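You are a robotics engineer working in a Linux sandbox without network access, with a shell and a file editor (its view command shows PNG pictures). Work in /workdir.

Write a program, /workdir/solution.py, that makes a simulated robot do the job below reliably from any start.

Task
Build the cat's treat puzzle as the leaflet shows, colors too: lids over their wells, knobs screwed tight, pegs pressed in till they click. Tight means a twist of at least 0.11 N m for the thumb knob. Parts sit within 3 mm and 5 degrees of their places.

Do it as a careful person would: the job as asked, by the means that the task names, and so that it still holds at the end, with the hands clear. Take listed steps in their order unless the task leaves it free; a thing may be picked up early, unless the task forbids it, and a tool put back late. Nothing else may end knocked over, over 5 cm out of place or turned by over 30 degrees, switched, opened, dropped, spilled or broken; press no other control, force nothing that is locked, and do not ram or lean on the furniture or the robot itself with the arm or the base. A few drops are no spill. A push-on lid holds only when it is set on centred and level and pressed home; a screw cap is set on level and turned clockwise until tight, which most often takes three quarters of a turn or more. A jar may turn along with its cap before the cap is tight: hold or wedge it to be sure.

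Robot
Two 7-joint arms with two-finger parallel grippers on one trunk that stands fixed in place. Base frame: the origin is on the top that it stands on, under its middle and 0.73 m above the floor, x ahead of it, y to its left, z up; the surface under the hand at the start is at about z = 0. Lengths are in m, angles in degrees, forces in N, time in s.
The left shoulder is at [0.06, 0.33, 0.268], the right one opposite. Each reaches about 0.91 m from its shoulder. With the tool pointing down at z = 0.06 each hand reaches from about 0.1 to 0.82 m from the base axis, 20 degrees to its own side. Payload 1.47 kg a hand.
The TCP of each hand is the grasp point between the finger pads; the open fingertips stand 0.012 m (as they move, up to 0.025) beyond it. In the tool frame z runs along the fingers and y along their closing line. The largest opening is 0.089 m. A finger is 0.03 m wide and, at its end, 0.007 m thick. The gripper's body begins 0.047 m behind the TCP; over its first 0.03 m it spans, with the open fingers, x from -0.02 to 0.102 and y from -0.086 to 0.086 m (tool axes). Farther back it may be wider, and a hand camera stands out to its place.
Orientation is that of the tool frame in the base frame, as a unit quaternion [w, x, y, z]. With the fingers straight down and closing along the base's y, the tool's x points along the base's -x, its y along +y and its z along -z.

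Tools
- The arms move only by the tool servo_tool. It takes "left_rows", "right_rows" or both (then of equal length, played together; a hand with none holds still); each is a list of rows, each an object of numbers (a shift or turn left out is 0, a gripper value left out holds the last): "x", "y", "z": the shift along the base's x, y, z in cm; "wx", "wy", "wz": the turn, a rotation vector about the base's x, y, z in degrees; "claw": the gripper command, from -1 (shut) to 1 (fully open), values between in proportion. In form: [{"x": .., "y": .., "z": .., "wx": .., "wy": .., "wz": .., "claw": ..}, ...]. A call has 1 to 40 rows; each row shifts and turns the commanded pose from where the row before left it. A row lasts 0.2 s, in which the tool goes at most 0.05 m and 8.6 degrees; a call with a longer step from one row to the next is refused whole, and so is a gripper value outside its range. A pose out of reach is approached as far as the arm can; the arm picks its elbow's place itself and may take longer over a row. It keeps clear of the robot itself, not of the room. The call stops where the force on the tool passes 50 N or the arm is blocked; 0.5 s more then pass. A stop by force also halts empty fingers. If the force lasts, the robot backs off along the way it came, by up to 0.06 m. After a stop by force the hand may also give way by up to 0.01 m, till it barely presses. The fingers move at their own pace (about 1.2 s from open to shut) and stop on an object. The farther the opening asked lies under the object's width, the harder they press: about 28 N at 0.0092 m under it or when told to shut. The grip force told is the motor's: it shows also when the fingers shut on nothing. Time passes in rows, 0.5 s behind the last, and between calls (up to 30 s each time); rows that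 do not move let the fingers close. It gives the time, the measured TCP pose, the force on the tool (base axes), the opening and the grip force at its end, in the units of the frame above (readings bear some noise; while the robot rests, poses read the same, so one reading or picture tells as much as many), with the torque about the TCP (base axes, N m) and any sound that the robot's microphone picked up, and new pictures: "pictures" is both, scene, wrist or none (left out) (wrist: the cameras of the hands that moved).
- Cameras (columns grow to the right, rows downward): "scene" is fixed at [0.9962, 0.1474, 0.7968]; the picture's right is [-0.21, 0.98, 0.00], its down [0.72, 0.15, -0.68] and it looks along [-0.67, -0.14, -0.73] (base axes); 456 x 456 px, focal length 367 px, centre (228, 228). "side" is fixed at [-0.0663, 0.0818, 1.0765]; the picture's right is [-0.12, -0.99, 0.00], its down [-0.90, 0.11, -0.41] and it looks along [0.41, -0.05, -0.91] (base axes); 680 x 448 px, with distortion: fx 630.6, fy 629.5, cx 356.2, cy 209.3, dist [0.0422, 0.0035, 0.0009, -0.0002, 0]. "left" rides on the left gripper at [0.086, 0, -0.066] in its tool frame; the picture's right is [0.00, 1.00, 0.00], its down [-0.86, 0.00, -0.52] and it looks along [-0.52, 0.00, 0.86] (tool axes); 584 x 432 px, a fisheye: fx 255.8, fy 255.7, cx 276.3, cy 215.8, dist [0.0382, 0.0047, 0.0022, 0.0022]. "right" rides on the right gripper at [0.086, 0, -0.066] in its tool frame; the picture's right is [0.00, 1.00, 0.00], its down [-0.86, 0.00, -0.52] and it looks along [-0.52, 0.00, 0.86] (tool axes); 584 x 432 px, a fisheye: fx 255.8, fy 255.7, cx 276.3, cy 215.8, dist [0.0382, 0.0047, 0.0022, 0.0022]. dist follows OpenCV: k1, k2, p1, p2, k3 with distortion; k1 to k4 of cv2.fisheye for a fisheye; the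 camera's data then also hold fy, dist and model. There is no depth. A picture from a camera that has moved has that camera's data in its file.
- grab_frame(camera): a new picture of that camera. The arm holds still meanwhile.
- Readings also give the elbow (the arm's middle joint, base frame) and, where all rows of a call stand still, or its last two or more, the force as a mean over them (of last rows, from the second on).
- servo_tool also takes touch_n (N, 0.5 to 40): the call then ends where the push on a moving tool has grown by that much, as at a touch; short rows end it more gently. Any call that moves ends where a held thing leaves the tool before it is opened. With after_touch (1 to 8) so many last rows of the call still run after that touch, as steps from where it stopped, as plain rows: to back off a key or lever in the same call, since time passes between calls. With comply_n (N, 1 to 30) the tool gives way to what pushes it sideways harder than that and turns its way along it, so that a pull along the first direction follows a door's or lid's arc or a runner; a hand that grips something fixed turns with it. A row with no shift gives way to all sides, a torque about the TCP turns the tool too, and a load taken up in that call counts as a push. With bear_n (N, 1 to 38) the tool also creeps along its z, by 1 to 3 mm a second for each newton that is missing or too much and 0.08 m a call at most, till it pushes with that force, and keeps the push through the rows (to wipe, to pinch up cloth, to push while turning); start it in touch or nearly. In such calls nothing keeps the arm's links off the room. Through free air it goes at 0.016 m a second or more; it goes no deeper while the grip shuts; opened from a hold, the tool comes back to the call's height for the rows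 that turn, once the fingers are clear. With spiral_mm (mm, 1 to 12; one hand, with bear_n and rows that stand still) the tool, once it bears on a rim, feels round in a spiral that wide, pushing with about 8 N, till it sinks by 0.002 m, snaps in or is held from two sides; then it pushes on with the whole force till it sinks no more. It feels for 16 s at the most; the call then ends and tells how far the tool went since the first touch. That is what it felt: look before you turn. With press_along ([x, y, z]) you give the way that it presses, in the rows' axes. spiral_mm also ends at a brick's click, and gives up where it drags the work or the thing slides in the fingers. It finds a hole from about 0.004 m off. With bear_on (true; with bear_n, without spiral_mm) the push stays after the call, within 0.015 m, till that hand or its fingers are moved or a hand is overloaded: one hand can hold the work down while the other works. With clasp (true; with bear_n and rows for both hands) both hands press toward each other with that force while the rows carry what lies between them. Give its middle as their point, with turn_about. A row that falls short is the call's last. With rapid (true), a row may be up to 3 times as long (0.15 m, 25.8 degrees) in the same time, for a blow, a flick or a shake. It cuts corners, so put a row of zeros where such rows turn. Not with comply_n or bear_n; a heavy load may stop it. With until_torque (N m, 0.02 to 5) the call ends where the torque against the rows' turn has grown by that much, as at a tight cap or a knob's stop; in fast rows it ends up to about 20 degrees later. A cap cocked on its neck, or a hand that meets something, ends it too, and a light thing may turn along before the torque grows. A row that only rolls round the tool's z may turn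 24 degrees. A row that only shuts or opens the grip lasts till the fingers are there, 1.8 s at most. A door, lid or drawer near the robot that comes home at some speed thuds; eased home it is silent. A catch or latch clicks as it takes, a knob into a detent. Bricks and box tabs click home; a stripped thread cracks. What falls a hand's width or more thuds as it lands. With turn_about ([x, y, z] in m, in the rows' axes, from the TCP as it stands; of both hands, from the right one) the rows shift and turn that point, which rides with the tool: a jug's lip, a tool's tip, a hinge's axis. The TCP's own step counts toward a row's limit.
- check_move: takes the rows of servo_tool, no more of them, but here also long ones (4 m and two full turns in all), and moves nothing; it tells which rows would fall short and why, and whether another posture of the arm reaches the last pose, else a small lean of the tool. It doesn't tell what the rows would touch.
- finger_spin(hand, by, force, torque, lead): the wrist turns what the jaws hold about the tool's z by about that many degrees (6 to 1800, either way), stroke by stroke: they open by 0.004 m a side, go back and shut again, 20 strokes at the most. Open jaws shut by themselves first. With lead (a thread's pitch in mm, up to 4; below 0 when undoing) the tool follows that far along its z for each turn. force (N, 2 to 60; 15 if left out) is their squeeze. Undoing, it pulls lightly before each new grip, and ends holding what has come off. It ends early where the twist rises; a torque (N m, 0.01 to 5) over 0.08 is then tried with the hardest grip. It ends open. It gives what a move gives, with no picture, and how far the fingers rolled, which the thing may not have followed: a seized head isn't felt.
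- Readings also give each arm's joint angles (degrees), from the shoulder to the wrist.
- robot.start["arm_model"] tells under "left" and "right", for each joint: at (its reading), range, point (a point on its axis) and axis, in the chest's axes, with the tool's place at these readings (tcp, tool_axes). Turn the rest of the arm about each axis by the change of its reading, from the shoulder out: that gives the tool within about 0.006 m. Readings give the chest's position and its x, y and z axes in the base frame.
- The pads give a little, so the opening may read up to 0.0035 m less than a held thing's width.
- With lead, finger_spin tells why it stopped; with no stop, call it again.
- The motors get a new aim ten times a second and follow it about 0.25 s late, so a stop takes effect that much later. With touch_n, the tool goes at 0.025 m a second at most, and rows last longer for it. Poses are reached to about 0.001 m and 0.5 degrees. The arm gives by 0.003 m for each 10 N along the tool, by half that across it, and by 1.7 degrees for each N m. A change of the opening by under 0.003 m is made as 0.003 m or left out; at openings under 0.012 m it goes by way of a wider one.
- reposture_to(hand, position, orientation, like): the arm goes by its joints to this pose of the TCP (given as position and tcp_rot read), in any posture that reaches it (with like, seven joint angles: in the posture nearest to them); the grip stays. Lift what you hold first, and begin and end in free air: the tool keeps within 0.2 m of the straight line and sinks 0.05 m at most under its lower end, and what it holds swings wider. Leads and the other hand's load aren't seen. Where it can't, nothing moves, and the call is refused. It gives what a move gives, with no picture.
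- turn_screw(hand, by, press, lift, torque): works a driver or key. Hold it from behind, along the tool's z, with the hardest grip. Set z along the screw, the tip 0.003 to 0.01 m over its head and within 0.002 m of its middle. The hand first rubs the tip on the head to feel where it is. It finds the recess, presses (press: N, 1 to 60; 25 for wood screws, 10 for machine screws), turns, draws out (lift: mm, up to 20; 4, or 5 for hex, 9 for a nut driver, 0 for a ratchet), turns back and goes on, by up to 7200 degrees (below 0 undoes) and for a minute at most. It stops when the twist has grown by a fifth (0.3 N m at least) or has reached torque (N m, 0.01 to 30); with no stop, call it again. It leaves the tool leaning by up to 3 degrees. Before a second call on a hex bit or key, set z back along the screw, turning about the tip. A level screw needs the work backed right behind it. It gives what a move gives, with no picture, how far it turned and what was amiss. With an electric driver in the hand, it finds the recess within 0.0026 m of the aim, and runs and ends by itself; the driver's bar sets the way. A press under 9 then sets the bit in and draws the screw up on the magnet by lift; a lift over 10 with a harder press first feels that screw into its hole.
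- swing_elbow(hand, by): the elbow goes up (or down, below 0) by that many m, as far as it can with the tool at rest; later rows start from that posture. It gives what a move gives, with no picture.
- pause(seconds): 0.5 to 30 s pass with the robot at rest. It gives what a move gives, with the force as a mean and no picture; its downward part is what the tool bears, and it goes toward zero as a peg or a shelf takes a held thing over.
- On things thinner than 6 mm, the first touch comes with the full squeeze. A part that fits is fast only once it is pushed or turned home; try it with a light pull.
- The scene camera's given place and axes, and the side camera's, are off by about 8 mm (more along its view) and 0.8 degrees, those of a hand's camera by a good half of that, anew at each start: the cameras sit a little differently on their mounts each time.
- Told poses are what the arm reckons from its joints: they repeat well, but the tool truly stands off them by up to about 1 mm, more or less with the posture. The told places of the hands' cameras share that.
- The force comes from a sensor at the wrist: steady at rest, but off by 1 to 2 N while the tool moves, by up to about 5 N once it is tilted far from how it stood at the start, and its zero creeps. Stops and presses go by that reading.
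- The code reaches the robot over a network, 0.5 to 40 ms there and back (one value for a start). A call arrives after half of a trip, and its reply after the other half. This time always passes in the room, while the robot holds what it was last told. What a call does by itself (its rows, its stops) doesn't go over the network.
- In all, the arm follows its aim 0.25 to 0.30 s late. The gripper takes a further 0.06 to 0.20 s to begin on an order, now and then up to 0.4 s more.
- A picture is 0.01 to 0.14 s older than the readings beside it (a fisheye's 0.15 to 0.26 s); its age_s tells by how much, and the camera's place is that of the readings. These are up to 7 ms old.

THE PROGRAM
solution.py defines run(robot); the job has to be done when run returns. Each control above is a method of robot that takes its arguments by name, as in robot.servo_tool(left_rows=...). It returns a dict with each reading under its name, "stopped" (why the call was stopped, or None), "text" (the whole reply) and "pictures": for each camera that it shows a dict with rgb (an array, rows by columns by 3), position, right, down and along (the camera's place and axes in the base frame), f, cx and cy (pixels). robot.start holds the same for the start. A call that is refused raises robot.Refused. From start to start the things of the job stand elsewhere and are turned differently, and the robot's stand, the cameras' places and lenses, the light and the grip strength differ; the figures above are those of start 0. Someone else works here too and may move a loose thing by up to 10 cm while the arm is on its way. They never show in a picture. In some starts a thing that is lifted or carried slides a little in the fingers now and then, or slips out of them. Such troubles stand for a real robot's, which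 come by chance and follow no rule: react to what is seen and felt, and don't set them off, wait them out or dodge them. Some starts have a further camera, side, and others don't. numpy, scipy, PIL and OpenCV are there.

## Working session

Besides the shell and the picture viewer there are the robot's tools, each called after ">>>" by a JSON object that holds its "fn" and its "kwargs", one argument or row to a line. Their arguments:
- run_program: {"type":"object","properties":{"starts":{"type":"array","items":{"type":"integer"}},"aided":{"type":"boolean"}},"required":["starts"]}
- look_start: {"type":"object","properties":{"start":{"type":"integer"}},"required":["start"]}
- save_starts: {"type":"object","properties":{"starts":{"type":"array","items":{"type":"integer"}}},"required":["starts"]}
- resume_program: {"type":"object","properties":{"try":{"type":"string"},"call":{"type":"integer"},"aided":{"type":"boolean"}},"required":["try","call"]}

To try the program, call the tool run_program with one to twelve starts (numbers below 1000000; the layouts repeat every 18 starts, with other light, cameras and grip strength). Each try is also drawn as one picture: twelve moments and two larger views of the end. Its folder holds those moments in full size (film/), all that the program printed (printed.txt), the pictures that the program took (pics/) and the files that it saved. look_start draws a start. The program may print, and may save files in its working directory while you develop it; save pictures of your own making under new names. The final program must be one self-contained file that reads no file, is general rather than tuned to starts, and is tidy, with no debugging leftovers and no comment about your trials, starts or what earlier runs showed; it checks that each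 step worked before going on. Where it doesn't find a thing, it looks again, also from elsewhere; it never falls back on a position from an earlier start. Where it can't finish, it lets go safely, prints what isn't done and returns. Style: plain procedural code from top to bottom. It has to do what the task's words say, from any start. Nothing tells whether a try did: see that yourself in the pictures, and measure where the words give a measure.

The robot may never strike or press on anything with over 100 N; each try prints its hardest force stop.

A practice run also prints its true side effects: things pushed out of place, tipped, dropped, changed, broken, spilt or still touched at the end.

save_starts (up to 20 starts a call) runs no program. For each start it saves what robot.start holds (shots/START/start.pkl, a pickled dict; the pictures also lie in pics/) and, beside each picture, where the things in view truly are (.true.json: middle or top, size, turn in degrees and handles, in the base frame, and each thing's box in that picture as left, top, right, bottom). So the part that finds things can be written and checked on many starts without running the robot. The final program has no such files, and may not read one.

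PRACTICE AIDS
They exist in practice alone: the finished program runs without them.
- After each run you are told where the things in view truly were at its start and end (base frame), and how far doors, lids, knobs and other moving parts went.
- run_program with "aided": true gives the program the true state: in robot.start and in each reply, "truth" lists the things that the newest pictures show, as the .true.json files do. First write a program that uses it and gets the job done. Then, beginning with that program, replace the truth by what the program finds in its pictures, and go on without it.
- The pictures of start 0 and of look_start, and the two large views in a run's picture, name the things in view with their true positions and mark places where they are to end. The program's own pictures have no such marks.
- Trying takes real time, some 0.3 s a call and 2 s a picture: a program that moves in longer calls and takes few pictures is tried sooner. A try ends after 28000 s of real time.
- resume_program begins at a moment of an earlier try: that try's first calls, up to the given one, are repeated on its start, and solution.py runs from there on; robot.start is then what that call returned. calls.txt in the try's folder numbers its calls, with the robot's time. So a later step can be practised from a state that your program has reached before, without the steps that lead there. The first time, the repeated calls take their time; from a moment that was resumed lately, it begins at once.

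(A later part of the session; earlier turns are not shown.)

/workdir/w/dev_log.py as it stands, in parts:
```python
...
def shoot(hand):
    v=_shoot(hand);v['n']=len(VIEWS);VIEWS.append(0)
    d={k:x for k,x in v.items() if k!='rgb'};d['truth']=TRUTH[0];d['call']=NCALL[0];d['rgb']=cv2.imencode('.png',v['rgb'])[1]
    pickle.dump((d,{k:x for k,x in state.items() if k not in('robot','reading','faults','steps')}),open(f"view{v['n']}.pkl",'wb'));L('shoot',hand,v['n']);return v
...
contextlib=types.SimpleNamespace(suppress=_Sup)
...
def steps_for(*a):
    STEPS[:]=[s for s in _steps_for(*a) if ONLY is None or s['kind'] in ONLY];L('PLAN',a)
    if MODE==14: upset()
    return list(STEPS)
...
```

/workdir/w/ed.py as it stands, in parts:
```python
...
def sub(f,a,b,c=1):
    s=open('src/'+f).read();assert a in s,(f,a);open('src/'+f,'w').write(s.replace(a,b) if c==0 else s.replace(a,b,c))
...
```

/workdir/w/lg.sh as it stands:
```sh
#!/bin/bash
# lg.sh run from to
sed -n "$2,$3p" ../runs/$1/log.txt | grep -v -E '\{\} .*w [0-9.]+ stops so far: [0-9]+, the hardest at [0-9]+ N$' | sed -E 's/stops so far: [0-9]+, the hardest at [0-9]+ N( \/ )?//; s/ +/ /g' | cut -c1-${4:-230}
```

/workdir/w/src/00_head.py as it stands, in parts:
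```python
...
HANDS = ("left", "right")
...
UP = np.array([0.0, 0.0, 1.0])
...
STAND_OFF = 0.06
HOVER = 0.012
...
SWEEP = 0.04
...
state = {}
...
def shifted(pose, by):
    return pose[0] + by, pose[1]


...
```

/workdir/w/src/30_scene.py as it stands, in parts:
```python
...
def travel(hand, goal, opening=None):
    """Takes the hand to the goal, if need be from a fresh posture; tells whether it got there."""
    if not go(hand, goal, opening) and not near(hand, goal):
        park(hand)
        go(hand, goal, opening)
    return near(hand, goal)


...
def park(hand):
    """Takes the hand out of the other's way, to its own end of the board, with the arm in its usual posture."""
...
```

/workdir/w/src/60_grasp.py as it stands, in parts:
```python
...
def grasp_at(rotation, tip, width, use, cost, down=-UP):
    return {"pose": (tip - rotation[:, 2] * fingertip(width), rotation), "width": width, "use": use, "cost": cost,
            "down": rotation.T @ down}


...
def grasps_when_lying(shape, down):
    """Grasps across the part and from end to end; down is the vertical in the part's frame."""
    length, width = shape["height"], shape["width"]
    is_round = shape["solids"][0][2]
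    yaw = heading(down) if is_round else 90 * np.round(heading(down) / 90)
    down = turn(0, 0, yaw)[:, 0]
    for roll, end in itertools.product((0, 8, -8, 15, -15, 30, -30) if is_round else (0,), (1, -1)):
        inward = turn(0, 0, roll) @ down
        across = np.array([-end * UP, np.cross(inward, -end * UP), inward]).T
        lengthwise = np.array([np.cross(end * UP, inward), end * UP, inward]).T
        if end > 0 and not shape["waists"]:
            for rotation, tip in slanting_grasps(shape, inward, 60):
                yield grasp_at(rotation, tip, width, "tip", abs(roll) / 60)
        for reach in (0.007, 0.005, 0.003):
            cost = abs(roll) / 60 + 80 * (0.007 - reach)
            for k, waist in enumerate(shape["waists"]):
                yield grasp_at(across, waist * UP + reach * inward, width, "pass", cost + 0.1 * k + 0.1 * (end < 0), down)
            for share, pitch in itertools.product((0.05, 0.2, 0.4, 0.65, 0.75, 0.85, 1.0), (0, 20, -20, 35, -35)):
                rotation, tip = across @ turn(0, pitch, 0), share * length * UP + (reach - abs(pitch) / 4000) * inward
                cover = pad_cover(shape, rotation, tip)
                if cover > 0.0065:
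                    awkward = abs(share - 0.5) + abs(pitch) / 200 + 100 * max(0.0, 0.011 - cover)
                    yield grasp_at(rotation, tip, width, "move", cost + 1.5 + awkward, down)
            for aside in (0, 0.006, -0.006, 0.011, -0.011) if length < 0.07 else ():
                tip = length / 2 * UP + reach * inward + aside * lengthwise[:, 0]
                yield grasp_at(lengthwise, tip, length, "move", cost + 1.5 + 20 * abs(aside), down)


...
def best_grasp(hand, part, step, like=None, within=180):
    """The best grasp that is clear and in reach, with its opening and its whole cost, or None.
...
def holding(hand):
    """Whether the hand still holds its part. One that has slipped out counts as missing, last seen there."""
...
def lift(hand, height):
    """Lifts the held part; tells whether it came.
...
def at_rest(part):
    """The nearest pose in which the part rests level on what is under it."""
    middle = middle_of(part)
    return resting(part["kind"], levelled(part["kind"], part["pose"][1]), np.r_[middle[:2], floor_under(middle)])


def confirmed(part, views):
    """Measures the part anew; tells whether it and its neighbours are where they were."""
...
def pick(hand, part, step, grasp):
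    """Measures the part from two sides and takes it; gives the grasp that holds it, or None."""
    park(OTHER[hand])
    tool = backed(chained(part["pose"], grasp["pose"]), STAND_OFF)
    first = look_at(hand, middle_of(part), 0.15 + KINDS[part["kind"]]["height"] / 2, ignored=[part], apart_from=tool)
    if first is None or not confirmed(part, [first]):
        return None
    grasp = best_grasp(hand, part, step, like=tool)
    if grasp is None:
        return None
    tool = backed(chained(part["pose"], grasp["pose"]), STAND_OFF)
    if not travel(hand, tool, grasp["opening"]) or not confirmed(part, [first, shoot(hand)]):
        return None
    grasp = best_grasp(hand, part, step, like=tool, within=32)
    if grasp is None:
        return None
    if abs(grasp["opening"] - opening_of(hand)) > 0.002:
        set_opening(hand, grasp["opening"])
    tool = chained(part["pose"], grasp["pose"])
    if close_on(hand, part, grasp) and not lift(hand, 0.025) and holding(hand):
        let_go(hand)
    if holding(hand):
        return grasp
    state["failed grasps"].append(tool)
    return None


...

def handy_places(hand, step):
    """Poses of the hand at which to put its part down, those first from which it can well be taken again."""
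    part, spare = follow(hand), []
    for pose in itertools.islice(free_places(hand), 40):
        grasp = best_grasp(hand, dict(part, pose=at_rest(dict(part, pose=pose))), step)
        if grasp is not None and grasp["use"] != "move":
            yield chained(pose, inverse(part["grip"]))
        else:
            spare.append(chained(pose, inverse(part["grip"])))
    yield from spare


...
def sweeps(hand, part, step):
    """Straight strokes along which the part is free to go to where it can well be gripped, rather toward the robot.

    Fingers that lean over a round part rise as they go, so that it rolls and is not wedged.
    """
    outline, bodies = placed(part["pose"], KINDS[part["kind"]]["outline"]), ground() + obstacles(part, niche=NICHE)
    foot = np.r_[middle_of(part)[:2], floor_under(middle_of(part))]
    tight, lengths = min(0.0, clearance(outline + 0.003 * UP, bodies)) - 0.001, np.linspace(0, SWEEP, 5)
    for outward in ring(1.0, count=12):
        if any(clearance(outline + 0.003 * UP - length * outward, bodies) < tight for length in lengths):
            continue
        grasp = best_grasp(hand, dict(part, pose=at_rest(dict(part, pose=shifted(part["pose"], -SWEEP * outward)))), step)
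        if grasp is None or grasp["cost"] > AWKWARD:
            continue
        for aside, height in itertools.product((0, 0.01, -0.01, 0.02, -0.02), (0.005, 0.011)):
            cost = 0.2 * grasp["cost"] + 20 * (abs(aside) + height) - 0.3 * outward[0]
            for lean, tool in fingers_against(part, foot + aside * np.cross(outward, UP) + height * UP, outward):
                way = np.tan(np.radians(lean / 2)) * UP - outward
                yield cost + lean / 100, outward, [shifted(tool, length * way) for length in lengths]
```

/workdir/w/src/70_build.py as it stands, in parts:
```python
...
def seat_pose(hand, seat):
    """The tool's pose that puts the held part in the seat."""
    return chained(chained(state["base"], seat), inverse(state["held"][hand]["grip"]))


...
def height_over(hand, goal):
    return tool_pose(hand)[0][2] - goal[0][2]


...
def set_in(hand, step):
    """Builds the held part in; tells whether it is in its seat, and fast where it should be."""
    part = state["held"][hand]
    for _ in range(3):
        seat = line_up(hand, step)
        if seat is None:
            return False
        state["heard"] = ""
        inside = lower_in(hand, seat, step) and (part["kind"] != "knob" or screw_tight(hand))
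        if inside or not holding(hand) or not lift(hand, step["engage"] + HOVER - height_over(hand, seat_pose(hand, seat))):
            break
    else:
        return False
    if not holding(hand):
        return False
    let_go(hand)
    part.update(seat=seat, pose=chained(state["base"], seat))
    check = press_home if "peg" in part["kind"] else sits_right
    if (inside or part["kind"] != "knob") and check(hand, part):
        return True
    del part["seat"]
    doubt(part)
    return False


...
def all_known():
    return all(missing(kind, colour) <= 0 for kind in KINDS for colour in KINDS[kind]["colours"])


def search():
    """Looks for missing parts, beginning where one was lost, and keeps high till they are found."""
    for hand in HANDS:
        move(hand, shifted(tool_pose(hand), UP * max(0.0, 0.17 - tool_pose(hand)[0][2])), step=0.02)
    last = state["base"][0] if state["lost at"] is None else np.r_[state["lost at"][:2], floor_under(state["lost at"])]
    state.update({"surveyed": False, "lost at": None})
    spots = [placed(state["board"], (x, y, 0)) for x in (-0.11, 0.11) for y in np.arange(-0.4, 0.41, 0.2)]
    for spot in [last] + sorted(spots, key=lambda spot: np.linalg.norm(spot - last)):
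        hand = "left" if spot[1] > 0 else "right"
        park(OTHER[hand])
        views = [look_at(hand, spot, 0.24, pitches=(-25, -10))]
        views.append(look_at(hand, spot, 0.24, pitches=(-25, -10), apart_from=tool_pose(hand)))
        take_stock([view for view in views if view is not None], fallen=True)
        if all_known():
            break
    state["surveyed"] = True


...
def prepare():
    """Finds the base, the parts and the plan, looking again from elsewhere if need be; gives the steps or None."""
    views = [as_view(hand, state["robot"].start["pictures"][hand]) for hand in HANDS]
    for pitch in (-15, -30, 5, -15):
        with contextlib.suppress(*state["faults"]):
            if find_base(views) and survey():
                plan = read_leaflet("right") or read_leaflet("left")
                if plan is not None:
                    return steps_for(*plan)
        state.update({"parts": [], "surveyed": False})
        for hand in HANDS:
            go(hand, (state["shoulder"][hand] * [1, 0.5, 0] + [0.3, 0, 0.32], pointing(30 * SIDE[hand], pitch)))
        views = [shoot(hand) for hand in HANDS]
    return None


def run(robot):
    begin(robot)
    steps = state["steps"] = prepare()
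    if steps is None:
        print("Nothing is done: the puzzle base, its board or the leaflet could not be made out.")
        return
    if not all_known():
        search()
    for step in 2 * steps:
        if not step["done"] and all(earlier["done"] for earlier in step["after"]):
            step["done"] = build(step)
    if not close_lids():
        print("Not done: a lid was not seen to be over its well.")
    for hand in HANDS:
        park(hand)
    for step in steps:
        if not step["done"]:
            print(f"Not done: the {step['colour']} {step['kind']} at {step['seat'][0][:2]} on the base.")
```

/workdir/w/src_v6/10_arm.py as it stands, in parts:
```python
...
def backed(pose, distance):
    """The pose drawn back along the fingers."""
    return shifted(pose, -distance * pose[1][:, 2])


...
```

```bash
cd /workdir/w && ./lg.sh 024_start8 1 200 200 | grep -v -E "fit |rims|height_over| p \[" | awk '/best_grasp/{n++; if(n>3)next} !/best_grasp/{n=0} {print}' | head -90
```

```text
 0 1098.5 PLAN (['red', 'yellow', 'blue'], ['tall peg', 'short peg', 'short peg', 'tall peg'])
 0 1098.5 > build (<step tall peg green [ 0.005 -0.12 -0.012]>)
 0 1098.5 best_grasp right <green tall peg [ 0.5832 -0.1788 0.0071] tilt93.9 yaw60.7> <move w0.067 c3.36 room2.7 op0.079> [[ 0.5851 -0.1782 0.0266] tilt30.2 yaw58.5]
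 0 1098.5 > make_room (<step tall peg green [ 0.005 -0.12 -0.012]>)
 0 1098.5 < make_room False cpu0.0 
 0 1098.5 > sweep_out (<step tall peg green [ 0.005 -0.12 -0.012]>)
 0 1098.5 best_grasp right <green tall peg [ 0.5632 -0.2134 0.0078] tilt90.0 yaw60.7> <move w0.018 c2.14 room4.6 op0.030> [[ 0.5794 -0.2225 0.0293] tilt20.0 yaw150.7]
 0 1098.5 best_grasp right <green tall peg [ 0.5832 -0.2188 0.0078] tilt90.0 yaw60.7> <pass w0.018 c1.25 room3.5 op0.030> [[ 0.5756 -0.2211 0.029 ] tilt15.0 yaw150.7]
 0 1098.5 best_grasp right <green tall peg [ 0.6032 -0.2134 0.0078] tilt90.0 yaw60.7> <move w0.018 c2.39 room4.6 op0.030> [[ 0.6324 -0.2298 0.0258] tilt0.0 yaw150.7]
 4 1131.9 * servo_tool right {'touch_n': 4} [ 0.6027 -0.1856 0.0409] F [0.3 1.5 3.6] w 0.0 
 5 1137.7 * servo_tool right {'touch_n': 4} [ 0.5813 -0.2219 0.0545] F [0. 0.8 0.7] w 0.0 
 8 1142.0 push_along True <green tall peg [ 0.5832 -0.1788 0.0071] tilt93.9 yaw60.7>
 8 1142.0 doubt DOUBT <green tall peg [ 0.5832 -0.1788 0.0071] tilt93.9 yaw60.7>
 8 1142.0 < sweep_out True cpu18.8 
 8 1142.0 > search ()
 13 1147.5 shoot right 0
 16 1150.8 shoot right 1
 16 1150.8 FORGET <green tall peg [ 0.5832 -0.1788 0.0071] tilt93.9 yaw60.7>
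 16 1150.8 FOUND <green tall peg [ 0.578 -0.1907 0.0095] tilt91.0 yaw63.5> 0.53
 16 1150.8 < search None cpu1.0 
 16 1150.8 best_grasp right <green tall peg [ 0.578 -0.1907 0.0095] tilt91.0 yaw63.5> <move w0.018 c2.47 room6.0 op0.030> [[ 0.6062 -0.2048 0.0312] tilt36.0 yaw-26.5]
 16 1150.8 > pick (right,<green tall peg [ 0.578 -0.1907 0.0095] tilt91.0 yaw63.5>,<step tall peg green [ 0.005 -0.12 -0.012]>,<move w0.018 c2.47 room6.0 op0.030>)
 19 1158.8 shoot right 2
 19 1158.8 confirmed True <green tall peg [ 0.5797 -0.1904 0.0078] tilt90.0 yaw64.1>
 19 1158.8 best_grasp right <green tall peg [ 0.5797 -0.1904 0.0078] tilt90.0 yaw64.1> <move w0.018 c2.76 room3.8 op0.030> [[ 0.6077 -0.204 0.03 ] tilt35.0 yaw-25.9]
 19 1158.8 route TIGHT right 5.5 top 0.21
 20 1165.0 * servo_tool right {} [ 0.6306 -0.2176 0.2135] F [ 0.8 0.8 -0.5] w 0.0304 right hand out of reach, approached as far as the arm can: row 12 (row 12: the arm is stretched; short by 0.009 m a
 22 1175.8 * servo_tool right {} [ 0.6291 -0.2283 0.2031] F [ 1.3 1. -1.2] w 0.0304 right hand out of reach, approached as far as the arm can: row 21 (row 21: the arm is stretched; short by 0.006 m an
 22 1175.8 travel SHORT right [[ 0.6386 -0.2191 0.0792] tilt35.0 yaw-25.9] [[ 0.6291 -0.2283 0.2031] tilt34.6 yaw-33.1] [ -1.1 65.6 13.8 21.4 9. 121.7 -136.8]
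 22 1175.8 < pick None cpu3.3 
 22 1175.8 > close_lid (<teal lid [0.3669 0.1474 0.0401] tilt0.1 yaw90.0>)
 23 1176.7 * swing_elbow right {'hand': 'right', 'by': 0.014387828069840677} [ 0.629 -0.229 0.2032] F [ 1. 0.4 -0.8] w 0.0304 
 27 1186.7 shoot left 3
 27 1186.7 measure_base True [0.3644 0.0491 0.0344] [-0.1 0.02 -0.1 ]
 27 1186.7 swing_of 1.1245953120781564
 27 1186.7 < close_lid True cpu0.3 
 27 1186.7 > close_lid (<teal lid [0.3664 0.0501 0.0404] tilt0.1 yaw89.9>)
 30 1190.0 shoot left 4
 30 1190.0 measure_base True [0.3644 0.0491 0.0343] [-0.09 0.01 0.03]
 30 1190.0 swing_of 0.8122614535666344
 30 1190.0 < close_lid True cpu0.2 
 30 1190.0 best_grasp right <green tall peg [ 0.5797 -0.1904 0.0078] tilt90.0 yaw64.1> <move w0.018 c2.89 room3.8 op0.030> [[ 0.6077 -0.204 0.03 ] tilt35.0 yaw154.1]
 30 1190.0 > make_room (<step tall peg green [ 0.005 -0.12 -0.012]>)
 30 1190.0 < make_room False cpu0.0 
 30 1190.0 > sweep_out (<step tall peg green [ 0.005 -0.12 -0.012]>)
 30 1190.0 best_grasp right <green tall peg [ 0.5797 -0.2304 0.0078] tilt90.0 yaw64.1> <pass w0.018 c0.86 room4.1 op0.030> [[ 0.5736 -0.2305 0.0276] tilt8.0 yaw154.1]
 30 1190.0 best_grasp right <green tall peg [ 0.5997 -0.2251 0.0078] tilt90.0 yaw64.1> <move w0.067 c2.10 room6.6 op0.079> [[ 0.5949 -0.235 0.022 ] tilt0.0 yaw64.1]
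 30 1190.0 best_grasp right <green tall peg [ 0.6144 -0.2104 0.0078] tilt90.0 yaw64.1> <move w0.018 c2.24 room4.7 op0.030> [[ 0.6371 -0.2215 0.0293] tilt20.0 yaw154.1]
 34 1215.9 * servo_tool right {'touch_n': 4} [ 0.5997 -0.1896 0.0384] F [0.7 1. 0. ] w 0.0 
 35 1221.7 * servo_tool right {'touch_n': 4} [ 0.5992 -0.2331 0.0553] F [0.8 1. 0. ] w 0.0 
 38 1225.8 push_along True <green tall peg [ 0.5797 -0.1904 0.0078] tilt90.0 yaw64.1>
 38 1225.8 doubt DOUBT <green tall peg [ 0.5797 -0.1904 0.0078] tilt90.0 yaw64.1>
 38 1225.8 < sweep_out True cpu10.2 
 38 1225.8 > search ()
 43 1231.4 shoot right 5
 46 1234.6 shoot right 6
 46 1234.6 FORGET <green tall peg [ 0.5797 -0.1904 0.0078] tilt90.0 yaw64.1>
 46 1234.6 FOUND <green tall peg [ 0.5769 -0.1971 0.0082] tilt89.9 yaw62.8> 0.52
 46 1234.6 < search None cpu0.8 
 46 1234.6 best_grasp right <green tall peg [ 0.5769 -0.1971 0.0082] tilt89.9 yaw62.8> <pass w0.018 c1.47 room3.0 op0.030> [[ 0.5693 -0.1996 0.0295] tilt15.0 yaw152.8]
 46 1234.6 > pick (right,<green tall peg [ 0.5769 -0.1971 0.0082] tilt89.9 yaw62.8>,<step tall peg green [ 0.005 -0.12 -0.012]>,<pass w0.018 c1.47 room3.0 op0.030>)
 49 1239.8 shoot right 7
 49 1239.8 confirmed True <green tall peg [ 0.5771 -0.1971 0.0079] tilt90.0 yaw63.4>
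 49 1239.8 best_grasp right <green tall peg [ 0.5771 -0.1971 0.0079] tilt90.0 yaw63.4> <pass w0.018 c1.29 room2.9 op0.030> [[ 0.5696 -0.1998 0.0292] tilt15.0 yaw153.4]
 52 1245.2 shoot right 8
 52 1245.2 confirmed True <green tall peg [ 0.5769 -0.1969 0.0081] tilt90.0 yaw63.2>
 52 1245.2 best_grasp right <green tall peg [ 0.5769 -0.1969 0.0081] tilt90.0 yaw63.2> <pass w0.018 c1.32 room2.0 op0.030> [[ 0.5697 -0.199 0.0275] tilt15.0 yaw153.2]
 52 1245.2 > close_on (right,<green tall peg [ 0.5769 -0.1969 0.0081] tilt90.0 yaw63.2>,<pass w0.018 c1.32 room2.0 op0.030>)
 56 1251.3 * servo_tool right {'touch_n': 4} [ 0.5705 -0.1992 0.029 ] F [0.2 0.1 0.7] w 0.03 stopped in row 13 (right hand): TOUCH
 58 1253.5 < close_on True cpu0.0 grip [-28.7508 0. 22.456 ] axis [ 1. -0.001 -0.0034] x [-0.0002 -0.9758 0.2186]
 58 1253.5 > lift (right,0.025)
 59 1255.1 < lift True cpu0.0 
 59 1255.1 < pick <pass w0.018 c1.32 room2.0 op0.030> cpu1.0 
 59 1255.1 > hand_over (right)
 62 1260.8 shoot right 9
 62 1260.8 measure_grip True grip [-28.9062 0.0647 22.346 ] axis [ 1. 0.0005 -0.0043] x [ 0.0014 -0.9758 0.2186]
 65 1267.4 shoot left 10
 65 1267.4 > close_on (left,<green tall peg [ 0.3792 -0.2315 0.0803] tilt34.7 yaw154.4>,<build w0.018 c0.00 room0.0 op0.032>)
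 67 1271.2 * servo_tool left {'touch_n': 4} [ 0.3856 -0.2103 0.1123] F [-0.6 -0.7 0.3] w 0.0323 
 68 1272.6 < close_on True cpu0.0 grip [-0.451 0. 72.3901] axis [ 0.0064 -0.0091 -0.9999] x [ 0.2168 -0.9762 0.0103]
 71 1279.2 < hand_over True cpu0.5 
 71 1279.2 > set_in (left,<step tall peg green [ 0.005 -0.12 -0.012]>)
 71 1279.2 > line_up (left,<step tall peg green [ 0.005 -0.12 -0.012]>)
 74 1282.8 shoot left 11
 74 1282.8 measure_grip True grip [-0.4565 0.4484 72.3941] axis [ 0.0068 -0.009 -0.9999] x [ 0.2168 -0.9762 0.0103]
 74 1282.8 measure_base True [0.3653 0.0489 0.0342] [-0.09 0.01 -0.09]
 77 1285.4 < line_up [[ 0.005 -0.12 -0.012] tilt180.0 yaw-30.0] cpu0.5 
 77 1285.4 > lower_in (left,[[ 0.005 -0.12 -0.012] tilt180.0 yaw-30.0],<step tall peg green [ 0.005 -0.12 -0.012]>)
 78 1286.9 * servo_tool left {'touch_n': 4} [ 0.3706 -0.0722 0.1034] F [-0.5 -0.7 -0.6] w 0.0175 stopped in row 5 (left hand): TOUCH
 78 1286.9 > push (left,10)
```

```bash
cd /workdir/w && cat src/20_cam.py src/40_parts.py src/50_leaflet.py
```

```text
# ---------------------------------------------------------------- cameras

def as_view(hand, picture):
    """A hand camera's picture, with the hands' poses and openings and the camera's pose that follows from them."""
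    view = dict(picture, hand=hand, hands={name: (tool_pose(name), opening_of(name)) for name in HANDS})
    return mounted(view, state["mount"][hand])


def mounted(view, mount):
    """The view with its camera off its nominal place by a shift and a turn in the camera's own axes."""
    nominal = chained(view["hands"][view["hand"]][0], (CAMERA_IN_TOOL, CAMERA_TURN))
    return dict(view, pose=chained(nominal, nudged((np.zeros(3), np.eye(3)), mount)))


def shoot(hand):
    command("pause", seconds=0.6)
    return as_view(hand, command("grab_frame", camera=hand)["pictures"][hand])


def fisheye_gain(view, angle):
    return np.polyval(np.r_[view["dist"][::-1], 1.0], angle ** 2)


def pixels_of(view, points):
    local = (np.asarray(points) - view["pose"][0]) @ view["pose"][1]
    radius = np.hypot(local[..., 0], local[..., 1]) + 1e-12
    angle = np.arctan2(radius, local[..., 2])
    scale = (angle * fisheye_gain(view, angle) / radius)[..., None]
    return local[..., :2] * scale * [view["f"], view["fy"]] + [view["cx"], view["cy"]]


def rays_of(view, pixels):
    flat = (np.asarray(pixels, float) - [view["cx"], view["cy"]]) / [view["f"], view["fy"]]
    radius = np.linalg.norm(flat, axis=-1, keepdims=True) + 1e-12
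    angle = radius
    for _ in range(6):
        angle = radius / fisheye_gain(view, angle)
    return np.concatenate([flat / radius * np.sin(angle), np.cos(angle)], -1) @ view["pose"][1].T


def points_at_height(view, pixels, z):
    rays = rays_of(view, pixels)
    return view["pose"][0] + rays * ((z - view["pose"][0][2]) / np.minimum(rays[..., 2:], -1e-3))


def paint_hull(mask, view, points, value=1):
    """Fills the outline of those points that lie before the camera."""
    points = points[unit(points - view["pose"][0]) @ view["pose"][1][:, 2] > 0.1]
    if len(points) > 2:
        cv2.fillConvexPoly(mask, cv2.convexHull(np.round(pixels_of(view, points)).astype(np.int32)), value)


def open_pixels(view, margin=3, parts=()):
    """The pixels inside the lens circle that neither the camera's own hand nor the given parts hide."""
    height, width = view["rgb"].shape[:2]
    rows, columns = np.mgrid[:height, :width]
    hidden = (np.hypot(columns - view["cx"], rows - view["cy"]) > 1.1 * view["f"]).astype(np.uint8)
    tool, opening = view["hands"][view["hand"]]
    for low, high in hand_boxes(opening)[:11]:
        paint_hull(hidden, view, placed(tool, box_points(low, high, 0.02)))
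    for part in parts:
        for _, points in KINDS[part["kind"]]["pieces"]:
            paint_hull(hidden, view, placed(part["pose"], points))
    hidden[[0, -1]] = 1
    hidden[:, [0, -1]] = 1
    return cv2.dilate(hidden, np.ones((2 * margin + 1,) * 2, np.uint8)) == 0


def sampled(image, pixels):
    """The image at these pixels, interpolated; 0 outside."""
    if not pixels.size:
        return np.zeros(pixels.shape[:-1] + image.shape[2:], np.float32)
    grid = pixels.astype(np.float32).reshape(len(pixels), -1, 2)
    values = cv2.remap(np.asarray(image, np.float32), grid, None, cv2.INTER_LINEAR)
    return values.reshape(pixels.shape[:-1] + image.shape[2:])


def edges_near(image, pixels, normals, reach):
    """Where the image rises most steeply along each normal, how steeply, and whether within reach."""
    offsets = np.arange(-reach - 0.5, reach + 0.51, 0.5)
    profile = sampled(image, pixels[:, None] + offsets[:, None] * normals[:, None])
    slope = profile[:, 2:] - profile[:, :-2]
    best = slope.argmax(1)
    inner = np.clip(best, 1, slope.shape[1] - 2)
    before, peak, after = (slope[np.arange(len(best)), inner + k] for k in (-1, 0, 1))
    fine = np.clip(0.5 * (before - after) / np.minimum(before - 2 * peak + after, -1e-9), -1, 1)
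    return pixels + (offsets[inner + 1] + 0.5 * fine)[:, None] * normals, peak, best == inner


def looking_at(target, distance, yaw, pitch):
    """The tool's pose that puts the target in the middle of its camera's picture."""
    rotation = pointing(yaw, pitch)
    return np.asarray(target) - rotation @ (CAMERA_IN_TOOL + distance * CAMERA_AXIS), rotation


# ---------------------------------------------------------------- wooden plates with holes: the base and the rack

def rim_of(centre, half, shape):
    """Points on the rim of an opening, and the directions from there onto the wood."""
    if shape == "round":
        outward = ring(1.0, count=24)
        return outward * half + [*centre, 0], outward
    half = np.r_[np.ones(2) * half, 0]
    sides = ring(1.0, count=4).round()
    along = np.linspace(-0.7, 0.7, 6) if half[1] < 0.05 else np.linspace(-0.9, 0.9, 30)
    points = [(side + s * np.cross(UP, side)) * half + [*centre, 0] for side in sides for s in along]
    return np.array(points), np.repeat(sides, len(along), 0)


def rims_of(plate):
    rims = [rim_of(*opening) for opening in plate[1]]
    points, outward = rim_of((0, 0), plate[0], "square")
    rims.append((points, -outward))
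    return np.vstack([rim[0] for rim in rims]), np.vstack([rim[1] for rim in rims])


def wood_at(plate, xy):
    """1 where a point in the plane of the plate's top lies on its wood, else 0."""
    wood = (np.abs(xy) < plate[0]).all(-1)
    for centre, half, shape in plate[1]:
        wood &= np.linalg.norm(xy - centre, ord=2 if shape == "round" else np.inf, axis=-1) > half
    return wood.astype(np.float32)


def detail_of(image, weight, blur=6):
    """The image less its local mean, where it has weight."""
    mean = cv2.GaussianBlur(image * weight, (0, 0), blur) / (cv2.GaussianBlur(weight, (0, 0), blur) + 1e-3)
    return (image - mean) * weight


def match_plate(view, plate, centre, span, yaws, heights):
    """The pose at which the plate's pattern of holes best matches the picture, and how well."""
    cell = 0.002
    redness = np.log(view["rgb"][..., 0] + 12.0)
    usable = open_pixels(view, margin=10)
    reach = np.arange(-96, 97) * cell
    local = np.stack(np.meshgrid(reach, reach, indexing="ij"), -1)
    patterns = []
    for yaw in yaws:
        xy = local @ turn(0, 0, yaw)[:2, :2]
        patterns.append(detail_of(wood_at(plate, xy), (np.abs(xy) < plate[0] + 0.008).all(-1).astype(np.float32)))
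    wide = np.arange(-96 - int(span / cell), 97 + int(span / cell)) * cell
    best = (None, -1.0)
    for z in heights:
        grid = np.stack(np.meshgrid(centre[0] + wide, centre[1] + wide, [z], indexing="ij"), -1)[:, :, 0]
        pixels = pixels_of(view, grid)
        detail = np.tanh(3 * detail_of(sampled(redness, pixels), sampled(usable, pixels)))
        for yaw, pattern in zip(yaws, patterns):
            scores = cv2.matchTemplate(detail, pattern, cv2.TM_CCORR) / (pattern ** 2).sum()
            i, j = np.unravel_index(scores.argmax(), scores.shape)
            if scores[i, j] > best[1]:
                best = ((grid[i + 96, j + 96], turn(0, 0, yaw)), float(scores[i, j]))
    return best


def rim_edges(view, pose, rims, reach, usable):
    """The rim points that show as an edge in the picture: (points, their pixels, the edges' normals)."""
    points, outward = rims
    pixels = pixels_of(view, placed(pose, points))
    along = unit(pixels_of(view, placed(pose, points + 1e-4 * np.cross(outward, UP))) - pixels)
    normals = along[:, ::-1] * [1, -1]
    normals *= np.sign(((pixels_of(view, placed(pose, points + 1e-4 * outward)) - pixels) * normals).sum(1))[:, None]
    red = cv2.GaussianBlur(view["rgb"][..., 0].astype(np.float32), (0, 0), 0.7)
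    found, slope, within = edges_near(red, pixels, normals, reach)
    keep = within & (slope > 1 + 0.05 * sampled(red, found + 2 * normals)) & (sampled(usable, pixels) > 0.99)
    return points[keep], found[keep], normals[keep]


def rim_errors(view, pose, edges):
    points, found, normals = edges
    return ((pixels_of(view, placed(pose, points)) - found) * normals).sum(1)


def fit_rims(views, pose, rims, usable, reaches, stiffness):
    """Moves the pose till the rims lie on the pictures' edges; gives it and, for each picture, the edges that agree."""
    def errors(change):
        misses = [rim_errors(view, nudged(pose, change), found) for view, found in zip(views, edges)]
        return np.concatenate(misses + [change * stiffness])

    change = np.zeros(6)
    for reach in reaches:
        edges = [rim_edges(view, nudged(pose, change), rims, reach, mask) for view, mask in zip(views, usable)]
        change = least_squares(errors, change, loss="cauchy", f_scale=max(0.3, reach / 6), x_scale=1e-3, max_nfev=25).x
    pose = nudged(pose, change)
    return pose, [tuple(column[np.abs(rim_errors(view, pose, found)) < 0.7] for column in found)
                  for view, found in zip(views, edges)]


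def fit_mount(hand, sightings):
    """Solves for the camera's place on its hand, and for the base's pose as this arm reckons it."""
    def errors(values):
        pose = nudged(state["base"], values[6:])
        misses = [rim_errors(mounted(view, values[:6]), pose, edges) for view, edges in sightings]
        return np.concatenate(misses + [values[:6] * 20, values[9:11] * 1000])

    fit = least_squares(errors, np.zeros(12), loss="soft_l1", f_scale=0.3, x_scale=1e-3)
    state["mount"][hand] = fit.x[:6]
    return nudged(state["base"], fit.x[6:]), float(np.median(np.abs(fit.fun)))


def sight_base(view):
    """The base's rims in a picture from a camera that may not be calibrated yet, or None."""
    (position, rotation), yaw = state["base"], heading(state["base"][1][:, 0])
    pose, score = match_plate(view, BASE, position, 0.03, yaw + np.arange(-3, 3.1, 1.5),
                             position[2] + np.arange(-0.012, 0.0121, 0.004))
    pose, (edges,) = fit_rims([view], pose, rims_of(BASE), [open_pixels(view, margin=14)], (6, 4, 3, 2), 10)
    return (pose, edges) if len(edges[0]) > 150 else None


# ---------------------------------------------------------------- seeing the parts

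def mat_pixels(view):
    """Pixels that show the mat, but for the few on parts that lie there."""
    grid = box_points((*(0.015 - MAT_HALF), 0.001), (*(MAT_HALF - 0.015), 0.001), 0.01)
    points = placed(state["board"], grid)
    points = points[np.linalg.norm(points - view["pose"][0], axis=1) < 0.4]
    pixels = pixels_of(view, points[in_sight(view, points, ground()[2:] + racks() + leaflet_solids())])
    return pixels[sampled(open_pixels(view), pixels) > 0.9]


def tints_of(view):
    """For each colour, how surely each pixel shows it (0 to 255). The blue mat sets the white balance."""
    if "tints" not in view:
        smooth = cv2.GaussianBlur(view["rgb"].astype(np.float32), (0, 0), 0.8) + 3
        r, b, light = np.log(smooth[..., 0] / smooth[..., 1]), np.log(smooth[..., 2] / smooth[..., 1]), smooth.mean(2)
        mat = mat_pixels(view)
        if len(mat) > 300:
            state["balance"][view["hand"]] = (np.median(sampled(r, mat)) + 0.2, np.median(sampled(b, mat)) - 0.165,
                                              np.percentile(sampled(light, mat), 75))
        red_cast, blue_cast, level = state["balance"][view["hand"]]
        r, b, light = r - red_cast, b - blue_cast, light / level
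        rules = {"teal": (np.interp(light, (0.8, 1.4), (-0.45, -0.13)) - r, 0.04 - 0.2 * r - abs(b), 0.16 - abs(b)),
                 "green": (-0.14 - r, -0.23 - b),
                 "orange": (r - 0.40, -0.30 - b, r + 0.32 * b - 0.2, light - 0.3),
                 "red": (r - 0.42, b + 0.22, 0.42 - b),
                 "yellow": (-0.33 - r - b, r + 0.16, 0.02 - 0.32 * b - r, -0.28 - b),
                 "blue": (b - 0.25, -0.04 - r, b + 0.6 * r - 0.11),
                 "purple": (b - 0.2, r - 0.02, b - 0.7 * r),
                 "white": (0.1 - abs(r), 0.1 - abs(b), (light - 0.42) / 3),
                 "brown": (r - 0.1, 0.02 - b, 0.56 - r, 1.5 * (r + 0.6 * b - 0.07), (0.95 - light) / 3),
                 "wood": (r - 0.04, -0.1 - b, 0.38 - r, b + 0.65)}
        view["tints"] = {name: np.clip(128 + 2040 * np.minimum.reduce(rule), 0, 255).astype(np.uint8)
                         for name, rule in rules.items()}
        view["glare"] = np.clip(10 * (smooth.max(2) - 235), 0, 204).astype(np.uint8)
        view["soft"] = cv2.GaussianBlur(view["rgb"].astype(np.float32), (0, 0), 0.6)
    return view["tints"]


def crosses(body, origin, points):
    """Whether the line of sight from the origin to each point passes through the body."""
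    (position, rotation), half, is_round = body
    half = half - 0.0008
    start, ray = (origin - position) @ rotation, (points - origin) @ rotation + 1e-12
    first, second = (-half - start) / ray, (half - start) / ray
    enter, leave = np.minimum(first, second).max(1), np.maximum(first, second).min(1)
    if is_round:
        square = (ray[:, :2] ** 2).sum(1)
        middle = -(ray[:, :2] @ start[:2]) / square
        spread = np.sqrt(np.maximum(middle ** 2 - (start[:2] @ start[:2] - half[0] ** 2) / square, 0))
        enter, leave = np.maximum(enter, middle - spread), np.minimum(leave, middle + spread)
    return np.maximum(enter, 0) < np.minimum(leave, 1)


def screens_for(view, part):
    """What can stand between the camera and the part, which may be another guess at a known one."""
    origin, middle = view["pose"][0], middle_of(part)
    unsure = [other for other in state["parts"]
              if other.get("doubted") or other["kind"] == part["kind"] and apart(other, part) < 0.017]
    bodies = ground()[1:] + obstacles(*unsure)
    for hand, (tool, opening) in view["hands"].items():
        boxes = hand_solids(tool, opening + 0.002)[:11 if hand == view["hand"] else None]
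        bodies += [(pose, half + 0.001, False) for pose, half, _ in boxes]
    sight = np.linspace(origin, middle, 16)
    return [body for body in bodies if distance_to(body, sight).min() < 0.07]


def in_sight(view, points, screens):
    pixels = pixels_of(view, points)
    seen = (np.linalg.norm(pixels - [view["cx"], view["cy"]], axis=1) < 1.1 * view["f"])
    seen &= ((pixels > 3) & (pixels < np.array(view["rgb"].shape[1::-1]) - 4)).all(1)
    for body in screens:
        seen &= ~crosses(body, view["pose"][0], points)
    return seen


def contour_of(view, part, screens):
    """The part's visible outlines and hole rims, as (colour, is a hole, points, outward normals)."""
    kind, pose = KINDS[part["kind"]], part["pose"]
    loops = [(colour, False, points) for colour, points in kind["pieces"]]
    above = (view["pose"][0] - middle_of(part)) @ pose[1][:, 2]
    loops += [(None, True, ring(radius) + centre) for centre, radius in kind["holes"]
              if above * np.sign(centre[2] - kind["middle"][2]) > 0.03]
    screens = screens + solids_of(part)
    contour = []
    for colour, is_hole, points in loops:
        pixels = pixels_of(view, placed(pose, points))
        hull = cv2.convexHull(pixels.astype(np.float32), returnPoints=False)[:, 0]
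        hull = np.r_[hull, hull[0]]
        length = np.r_[0, np.cumsum(np.linalg.norm(np.diff(pixels[hull], axis=0), axis=1))]
        stops = np.linspace(0, length[-1], int(np.clip(length[-1] / 3, 10, 90)), endpoint=False)
        here, ahead = (np.stack([np.interp(stops + s, length, points[hull, k]) for k in range(3)], -1)
                       for s in (0.1, 0.3))
        normals = unit(pixels_of(view, placed(pose, ahead)) - pixels_of(view, placed(pose, here)))[:, ::-1] * [1, -1]
        seen = in_sight(view, placed(pose, here), screens)
        contour.append((colour or part["colour"], is_hole, here[seen], normals[seen] * (-1 if is_hole else 1)))
    return [loop for loop in contour if len(loop[2])]


def edge_profiles(view, part, screens, offsets):
    """The contour's points, pixels and normals, and along each normal the slope and its trust as the part's edge."""
    tints, wider, found = tints_of(view), np.arange(offsets[0] - 2.5, offsets[-1] + 2.6, 0.5), []
    for colour, is_hole, points, normals in contour_of(view, part, screens):
        pixels = pixels_of(view, placed(part["pose"], points))
        lines = pixels[:, None] + wider[:, None] * normals[:, None]
        shades = sampled(view["soft"], lines)
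        tint = np.maximum(sampled(tints[colour], lines), sampled(view["glare"], lines) * (colour in GLOSSY)) / 255
        change = (shades[:, 2:] - shades[:, :-2])[:, 4:-4]
        slope = np.maximum(-change.sum(2), 0) / 1.7 if is_hole else np.linalg.norm(change, axis=2)
        contrast = np.tanh(slope / (3 + 0.1 * shades[:, 5:-5].mean(2)))
        inside, outside = np.maximum(tint[:, :-10], tint[:, 2:-8]), np.minimum(tint[:, 8:-2], tint[:, 10:])
        trust = contrast * (0.25 + 0.75 * inside) * (1 if is_hole else 1 - 0.6 * outside)
        found.append((points, pixels, normals, slope, trust))
    return [np.concatenate(column) for column in zip(*found)]


def common_shift(normals, trust, offsets):
    """How far along each normal the edge lies for that shift of the whole contour which suits most."""
    steps = np.arange(offsets[1], offsets[-1])
    shifts = np.stack(np.meshgrid(steps, steps), -1).reshape(-1, 2)
    shifts = shifts[np.linalg.norm(shifts, axis=1) <= offsets[-2]]
    broad = cv2.GaussianBlur(trust.astype(np.float32), (13, 1), 2.0)
    columns = np.round(2 * (shifts @ normals.T - offsets[0])).astype(int)
    support = broad[np.arange(len(normals)), columns].sum(1) * (1 - 0.1 * (shifts ** 2).sum(1) / offsets[-1] ** 2)
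    return normals @ shifts[support.argmax()]


def contour_edges(view, part, screens, reach):
    """For each contour point the best edge along its normal: (points, edge pixels, normals, trust)."""
    offsets = np.arange(-reach - 0.5, reach + 0.6, 0.5)
    profiles = edge_profiles(view, part, screens, offsets)
    if not profiles:
        return np.zeros((0, 3)), np.zeros((0, 2)), np.zeros((0, 2)), np.zeros(0)
    points, pixels, normals, slope, trust = profiles
    trust = trust * (slope >= np.roll(slope, 1, 1)) * (slope >= np.roll(slope, -1, 1))
    trust[:, [0, -1]] = 0
    expected = common_shift(normals, trust, offsets)[:, None] if reach > 3 else 0
    best = (trust * np.exp(-0.5 * ((offsets - expected) / 3) ** 2))[:, 1:-1].argmax(1) + 1
    rows = np.arange(len(best))
    before, peak, after = (slope[rows, best + k] for k in (-1, 0, 1))
    fine = np.clip(0.5 * (before - after) / np.minimum(before - 2 * peak + after, -1e-9), -1, 1)
    return points, pixels + (offsets[best] + 0.5 * fine)[:, None] * normals, normals, trust[rows, best]


def middle_of(part):
    return placed(part["pose"], KINDS[part["kind"]]["middle"])


def apart(first, second):
    return np.linalg.norm(middle_of(first) - middle_of(second))


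def fitted(part, views, reaches=(8, 5, 3, 2), slack=(0.02, 0.02, 0.02, 30, 30, 30), axes=(UPRIGHT, UPRIGHT)):
    """The part moved till its contour lies on the pictures' edges, with the share that does as its score.

    slack tells how far its middle may be off and it may be turned, along the first and about the second axes.
    The evidence, unlike the score, grows with each detail that is expected and found.
    """
    middle = KINDS[part["kind"]]["middle"]
    start = (middle_of(part), part["pose"][1])
    stiffness = 1.5 / np.r_[slack[:3], np.radians(slack[3:])]
    screens = [screens_for(view, part) for view in views]

    def pose_for(change):
        return chained(nudged(start, np.r_[axes[0] @ change[:3], axes[1] @ change[3:]]), (-middle, np.eye(3)))

    def misses(change):
        return np.concatenate([rim_errors(view, pose_for(change), found[:3]) for view, found in zip(views, edges)])

    change = np.zeros(6)
    for reach in reaches:
        edges = [contour_edges(view, dict(part, pose=pose_for(change)), bodies, reach)
                 for view, bodies in zip(views, screens)]
        trust = np.concatenate([found[3] for found in edges])
        for _ in range(4):
            errors = misses(change)
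            slopes = np.stack([(misses(change + step) - errors) / 1e-5 for step in 1e-5 * np.eye(6)], 1)
            weights = trust ** 2 / (1 + (errors / (0.25 * reach)) ** 2)
            change = change - np.linalg.solve(slopes.T @ (weights[:, None] * slopes) + np.diag(stiffness ** 2),
                                              slopes.T @ (weights * errors) + stiffness ** 2 * change)
    agree = trust * np.exp(-0.5 * misses(change) ** 2)
    scores = [share.sum() / (len(share) + 10) for share in np.split(agree, np.cumsum([len(e[3]) for e in edges])[:-1])]
    return dict(part, pose=pose_for(change), score=float(agree.sum() / (len(agree) + 10)), scores=scores,
                evidence=float((agree - LEAST_SCORE).sum()))


def turned(part, rotation):
    """The part turned about the middle of its coloured body, in its own axes."""
    heart = KINDS[part["kind"]]["heart"]
    return dict(part, pose=chained(part["pose"], (heart - rotation @ heart, rotation)))


def score_of(fit):
    return fit["score"]


def best_fit(part, views):
    """The best fit of the part and of those turns of it that look alike; a poor one may be of a part that leans."""
    turns = [UPRIGHT] + KINDS[part["kind"]]["alike"]
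    if abs(part["pose"][1][2, 2]) < 0.7 and not part.get("ends_known"):
        turns += [rotation @ ON_HEAD for rotation in turns]
    fits = [fitted(turned(part, rotation), views, slack=(0.02, 0.02, 0.004, 10, 10, 30)) for rotation in turns]
    best = max(fits, key=lambda fit: fit["evidence"] + 2 * (fit is fits[0]))
    while len(views) > 1 and best["score"] < GOOD_SCORE:
        tilts = [np.zeros(3), *25 * np.eye(3), *-25 * np.eye(3)]
        leaning = max((fitted(turned(best, turn(tilt)), views) for tilt in tilts), key=score_of)
        if leaning["score"] < best["score"] + 0.04:
            break
        best = leaning
    return best


def levelled(kind, rotation):
    """The nearest rotation at which such a part stands or lies level."""
    axis = rotation[:, 2]
    if abs(axis[2]) < 0.7 and KINDS[kind]["solids"][0][2]:
        return turn_onto(axis, axis * [1, 1, 0]) @ rotation
    axis = rotation[:, np.abs(rotation[2]).argmax()]
    return turn_onto(axis, axis * UP) @ rotation


def resting(kind, rotation, spot):
    """The pose of a part that is turned so and rests with its middle over a spot on the floor."""
    shape = KINDS[kind]
    return spot - rotation @ shape["middle"] * [1, 1, 0] - UP * (shape["outline"] @ rotation.T)[:, 2].min(), rotation


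def fitted_across(part, view, axes, slack=(0.003, 0.003, 0.3, 0.3, 0.3)):
    """The part fitted to one picture, which tells its place across the line of sight but not its distance.

    The line of sight lies near the plane of the first and third of the axes. slack tells how far the part
    may be off across it, in and out of that plane, and turned about each axis.
    """
    sight = unit(middle_of(part) - view["pose"][0])
    across = unit(np.cross(axes[:, 1], sight))
    return fitted(part, [view], (8, 4, 3, 2), (*slack[:2], 0.00005, *slack[2:]),
                  (np.array([across, np.cross(sight, across), sight]).T, axes))


def share_seen(view, part):
    points = placed(part["pose"], KINDS[part["kind"]]["outline"])
    return in_sight(view, points, screens_for(view, part)).mean()


# ---------------------------------------------------------------- the leaflet

def plan_colours(view, leaflet):
    """Red and blue against green at each cup well and peg hole of the leaflet's plan, or None."""
    cell = 0.0005
    heights, sideways = np.meshgrid(np.arange(-0.02, 0.15, cell), np.arange(-0.22, 0.02, cell), indexing="ij")
    pixels = pixels_of(view, placed(leaflet, np.stack([0 * heights, sideways, heights], -1)))
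    flat = np.log(cv2.GaussianBlur(sampled(view["rgb"], pixels), (0, 0), 1.5) + 5)
    half = np.round(BASE[0] * PLAN_SCALE / cell).astype(int)
    pattern = np.pad(np.ones(2 * half, np.float32), 8)
    matches = cv2.matchTemplate(np.abs(flat[..., 0] - flat[..., 2]).clip(0, 0.6), pattern, cv2.TM_CCOEFF_NORMED)
    if matches.max() < 0.6:
        return None
    middle = np.array(np.unravel_index(matches.argmax(), matches.shape)) + half + 8
    spots = np.round(middle + np.array(CUP_WELLS + PEG_HOLES) * PLAN_SCALE / cell).astype(int)
    shades = flat[spots[:, 0], spots[:, 1]]
    return shades[:, [0, 2]] - shades[:, [1]]


def read_leaflet(hand):
    """The colour for each cup well and the kind for each peg hole, or None."""
    park(OTHER[hand])
    leaflet = leaflet_pose()
    poses = [pose for distance in (0.20, 0.24, 0.28)
             for pose in viewpoints(hand, placed(leaflet, PLAN_MIDDLE), distance, pitches=(0, 15))
             if pose[1] @ CAMERA_AXIS @ leaflet[1][:, 0] > 0.6]
    for pose in poses[:6]:
        colours = plan_colours(shoot(hand), leaflet) if travel(hand, pose) else None
        if colours is not None:
            cups, pegs = colours[:3], colours[3:, 0]
            order = np.argsort(pegs)
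            blue, red, yellow = np.argmin(cups[:, 0]), np.argmax(cups[:, 0]), np.argmin(cups[:, 1])
            if len({blue, red, yellow}) == 3 and pegs[order[2]] - pegs[order[1]] > 0.2:
                return ([{blue: "blue", red: "red", yellow: "yellow"}[k] for k in range(3)],
                        ["tall peg" if k in order[:2] else "short peg" for k in range(4)])
    return None


def step_for(kind, xy, z, engage, stop=0.0, colour=None, after=()):
    """A step: the part, its seat on the base, how far over the seat it begins to engage and stops sliding freely,
    and the steps that it rests on."""
    return {"kind": kind, "colour": colour or KINDS[kind]["colours"][0], "seat": (np.array([*xy, z]), turn(0, 0, 90)),
            "engage": engage, "stop": stop, "after": after, "done": False}


def steps_for(cup_colours, peg_kinds):
    """The leaflet's steps in their order."""
    lids = [step_for("lid", xy, 0, STUD_HEIGHT) for xy in LID_WELLS]
    knobs = [step_for("knob", xy, KNOB_SEAT, STUD_HEIGHT - KNOB_SEAT, THREAD_START - KNOB_SEAT, after=[lid])
             for xy, lid in zip(STUDS, lids)]
    cups = [step_for("cup", xy, -WELL_DEPTH, WELL_DEPTH, colour=colour) for xy, colour in zip(CUP_WELLS, cup_colours)]
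    pegs = [step_for(kind, xy, -TENON, TENON, CLICK_TRAVEL) for kind in ("short peg", "tall peg")
            for xy, wanted in zip(PEG_HOLES, peg_kinds) if wanted == kind]
    posts = [step_for("post", xy, -WELL_DEPTH, WELL_DEPTH) for xy in SOCKETS]
    drum = step_for("drum", np.mean(SOCKETS, axis=0), FORK_FLOOR - WELL_DEPTH + AXLE_RADIUS - AXLE_HEIGHT,
                    FORK_DEPTH + COLLAR_RADIUS - AXLE_RADIUS, after=posts)
    return lids + knobs + cups + pegs + posts + [drum]
```

```bash
cd /workdir/w && awk 'length>120{print FILENAME": "FNR": "length}' src/*.py; python3 -m pyflakes --version 2>&1; python3 - <<'E'
import re,glob
s=''.join(open(f).read() for f in sorted(glob.glob('src/*.py')))
names=re.findall(r'^def (\w+)',s,re.M)+[n for l in re.findall(r'^([A-Z_, ]+) = ',s,re.M) for n in l.split(', ')]
print([n for n in names if len(re.findall(r'\b'+n+r'\b',s))<2])
print(len(s),s.count('\n'))
E
```

```text
src/60_grasp.py: 66: 122
src/60_grasp.py: 454: 122
src/70_build.py: 148: 124
python3.13: No module named pyflakes
['run']
107492 2262
```

```bash
cd /workdir/w && grep -l "shut on nothing" ../runs/*/log.txt; cat ../runs/0[12]*/log.txt | grep -c "> screw_tight"; cat > e26.py <<'E'
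from ed import *
sub('60_grasp.py','''                yield grasp_at(across, waist * UP + reach * inward, width, "pass", cost + 0.1 * k + 0.1 * (end < 0), down)''',
'''                tip = waist * UP + reach * inward
                yield grasp_at(across, tip, width, "pass", cost + 0.1 * k + 0.1 * (end < 0), down)''')
sub('60_grasp.py','''        grasp = best_grasp(hand, dict(part, pose=at_rest(dict(part, pose=shifted(part["pose"], -SWEEP * outward)))), step)
''','''        grasp = grasp_when_put(hand, part, shifted(part["pose"], -SWEEP * outward), step)
''')
sub('60_grasp.py','''        grasp = best_grasp(hand, dict(part, pose=at_rest(dict(part, pose=pose))), step)
''','''        grasp = grasp_when_put(hand, part, pose, step)
''')
sub('60_grasp.py','''def handy_places(hand, step):''','''def grasp_when_put(hand, part, pose, step):
    """The best grasp on the part once it has come to rest from this pose, or None."""
    return best_grasp(hand, dict(part, pose=at_rest(dict(part, pose=pose))), step)


def handy_places(hand, step):''')
sub('60_grasp.py','''    if not travel(hand, tool, grasp["opening"]) or not confirmed(part, [first, shoot(hand)]):
        return None
''','''    if not travel(hand, tool, grasp["opening"]):
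        state["failed grasps"].append(backed(tool, -STAND_OFF))
        return None
    if not confirmed(part, [first, shoot(hand)]):
        return None
''')
sub('70_build.py','''        if inside or not holding(hand) or not lift(hand, step["engage"] + HOVER - height_over(hand, seat_pose(hand, seat))):
            break
''','''        if inside or not holding(hand):
            break
        if not lift(hand, step["engage"] + HOVER - height_over(hand, seat_pose(hand, seat))):
            break
''')
sub('70_build.py','''                if plan is not None:
                    return steps_for(*plan)
''','''                if plan is not None:
                    if not all_known():
                        search()
                    return steps_for(*plan)
''')
sub('70_build.py','''    if not all_known():
        search()
    for step in 2 * steps:''','''    for step in 2 * steps:''')
sub('70_build.py','''    for hand in HANDS:
        park(hand)
    for step in steps:''','''    for hand in HANDS:
        with contextlib.suppress(*state["faults"]):
            park(hand)
    for step in steps:''')
E
python3 e26.py && ./mk.sh dev_log.py && awk 'length>120{print FILENAME": "FNR": "length}' src/*.py
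```

```text
../runs/017_start1405/log.txt
../runs/017_start1410/log.txt
../runs/019_start1506/log.txt
../runs/023_start15/log.txt
97
```

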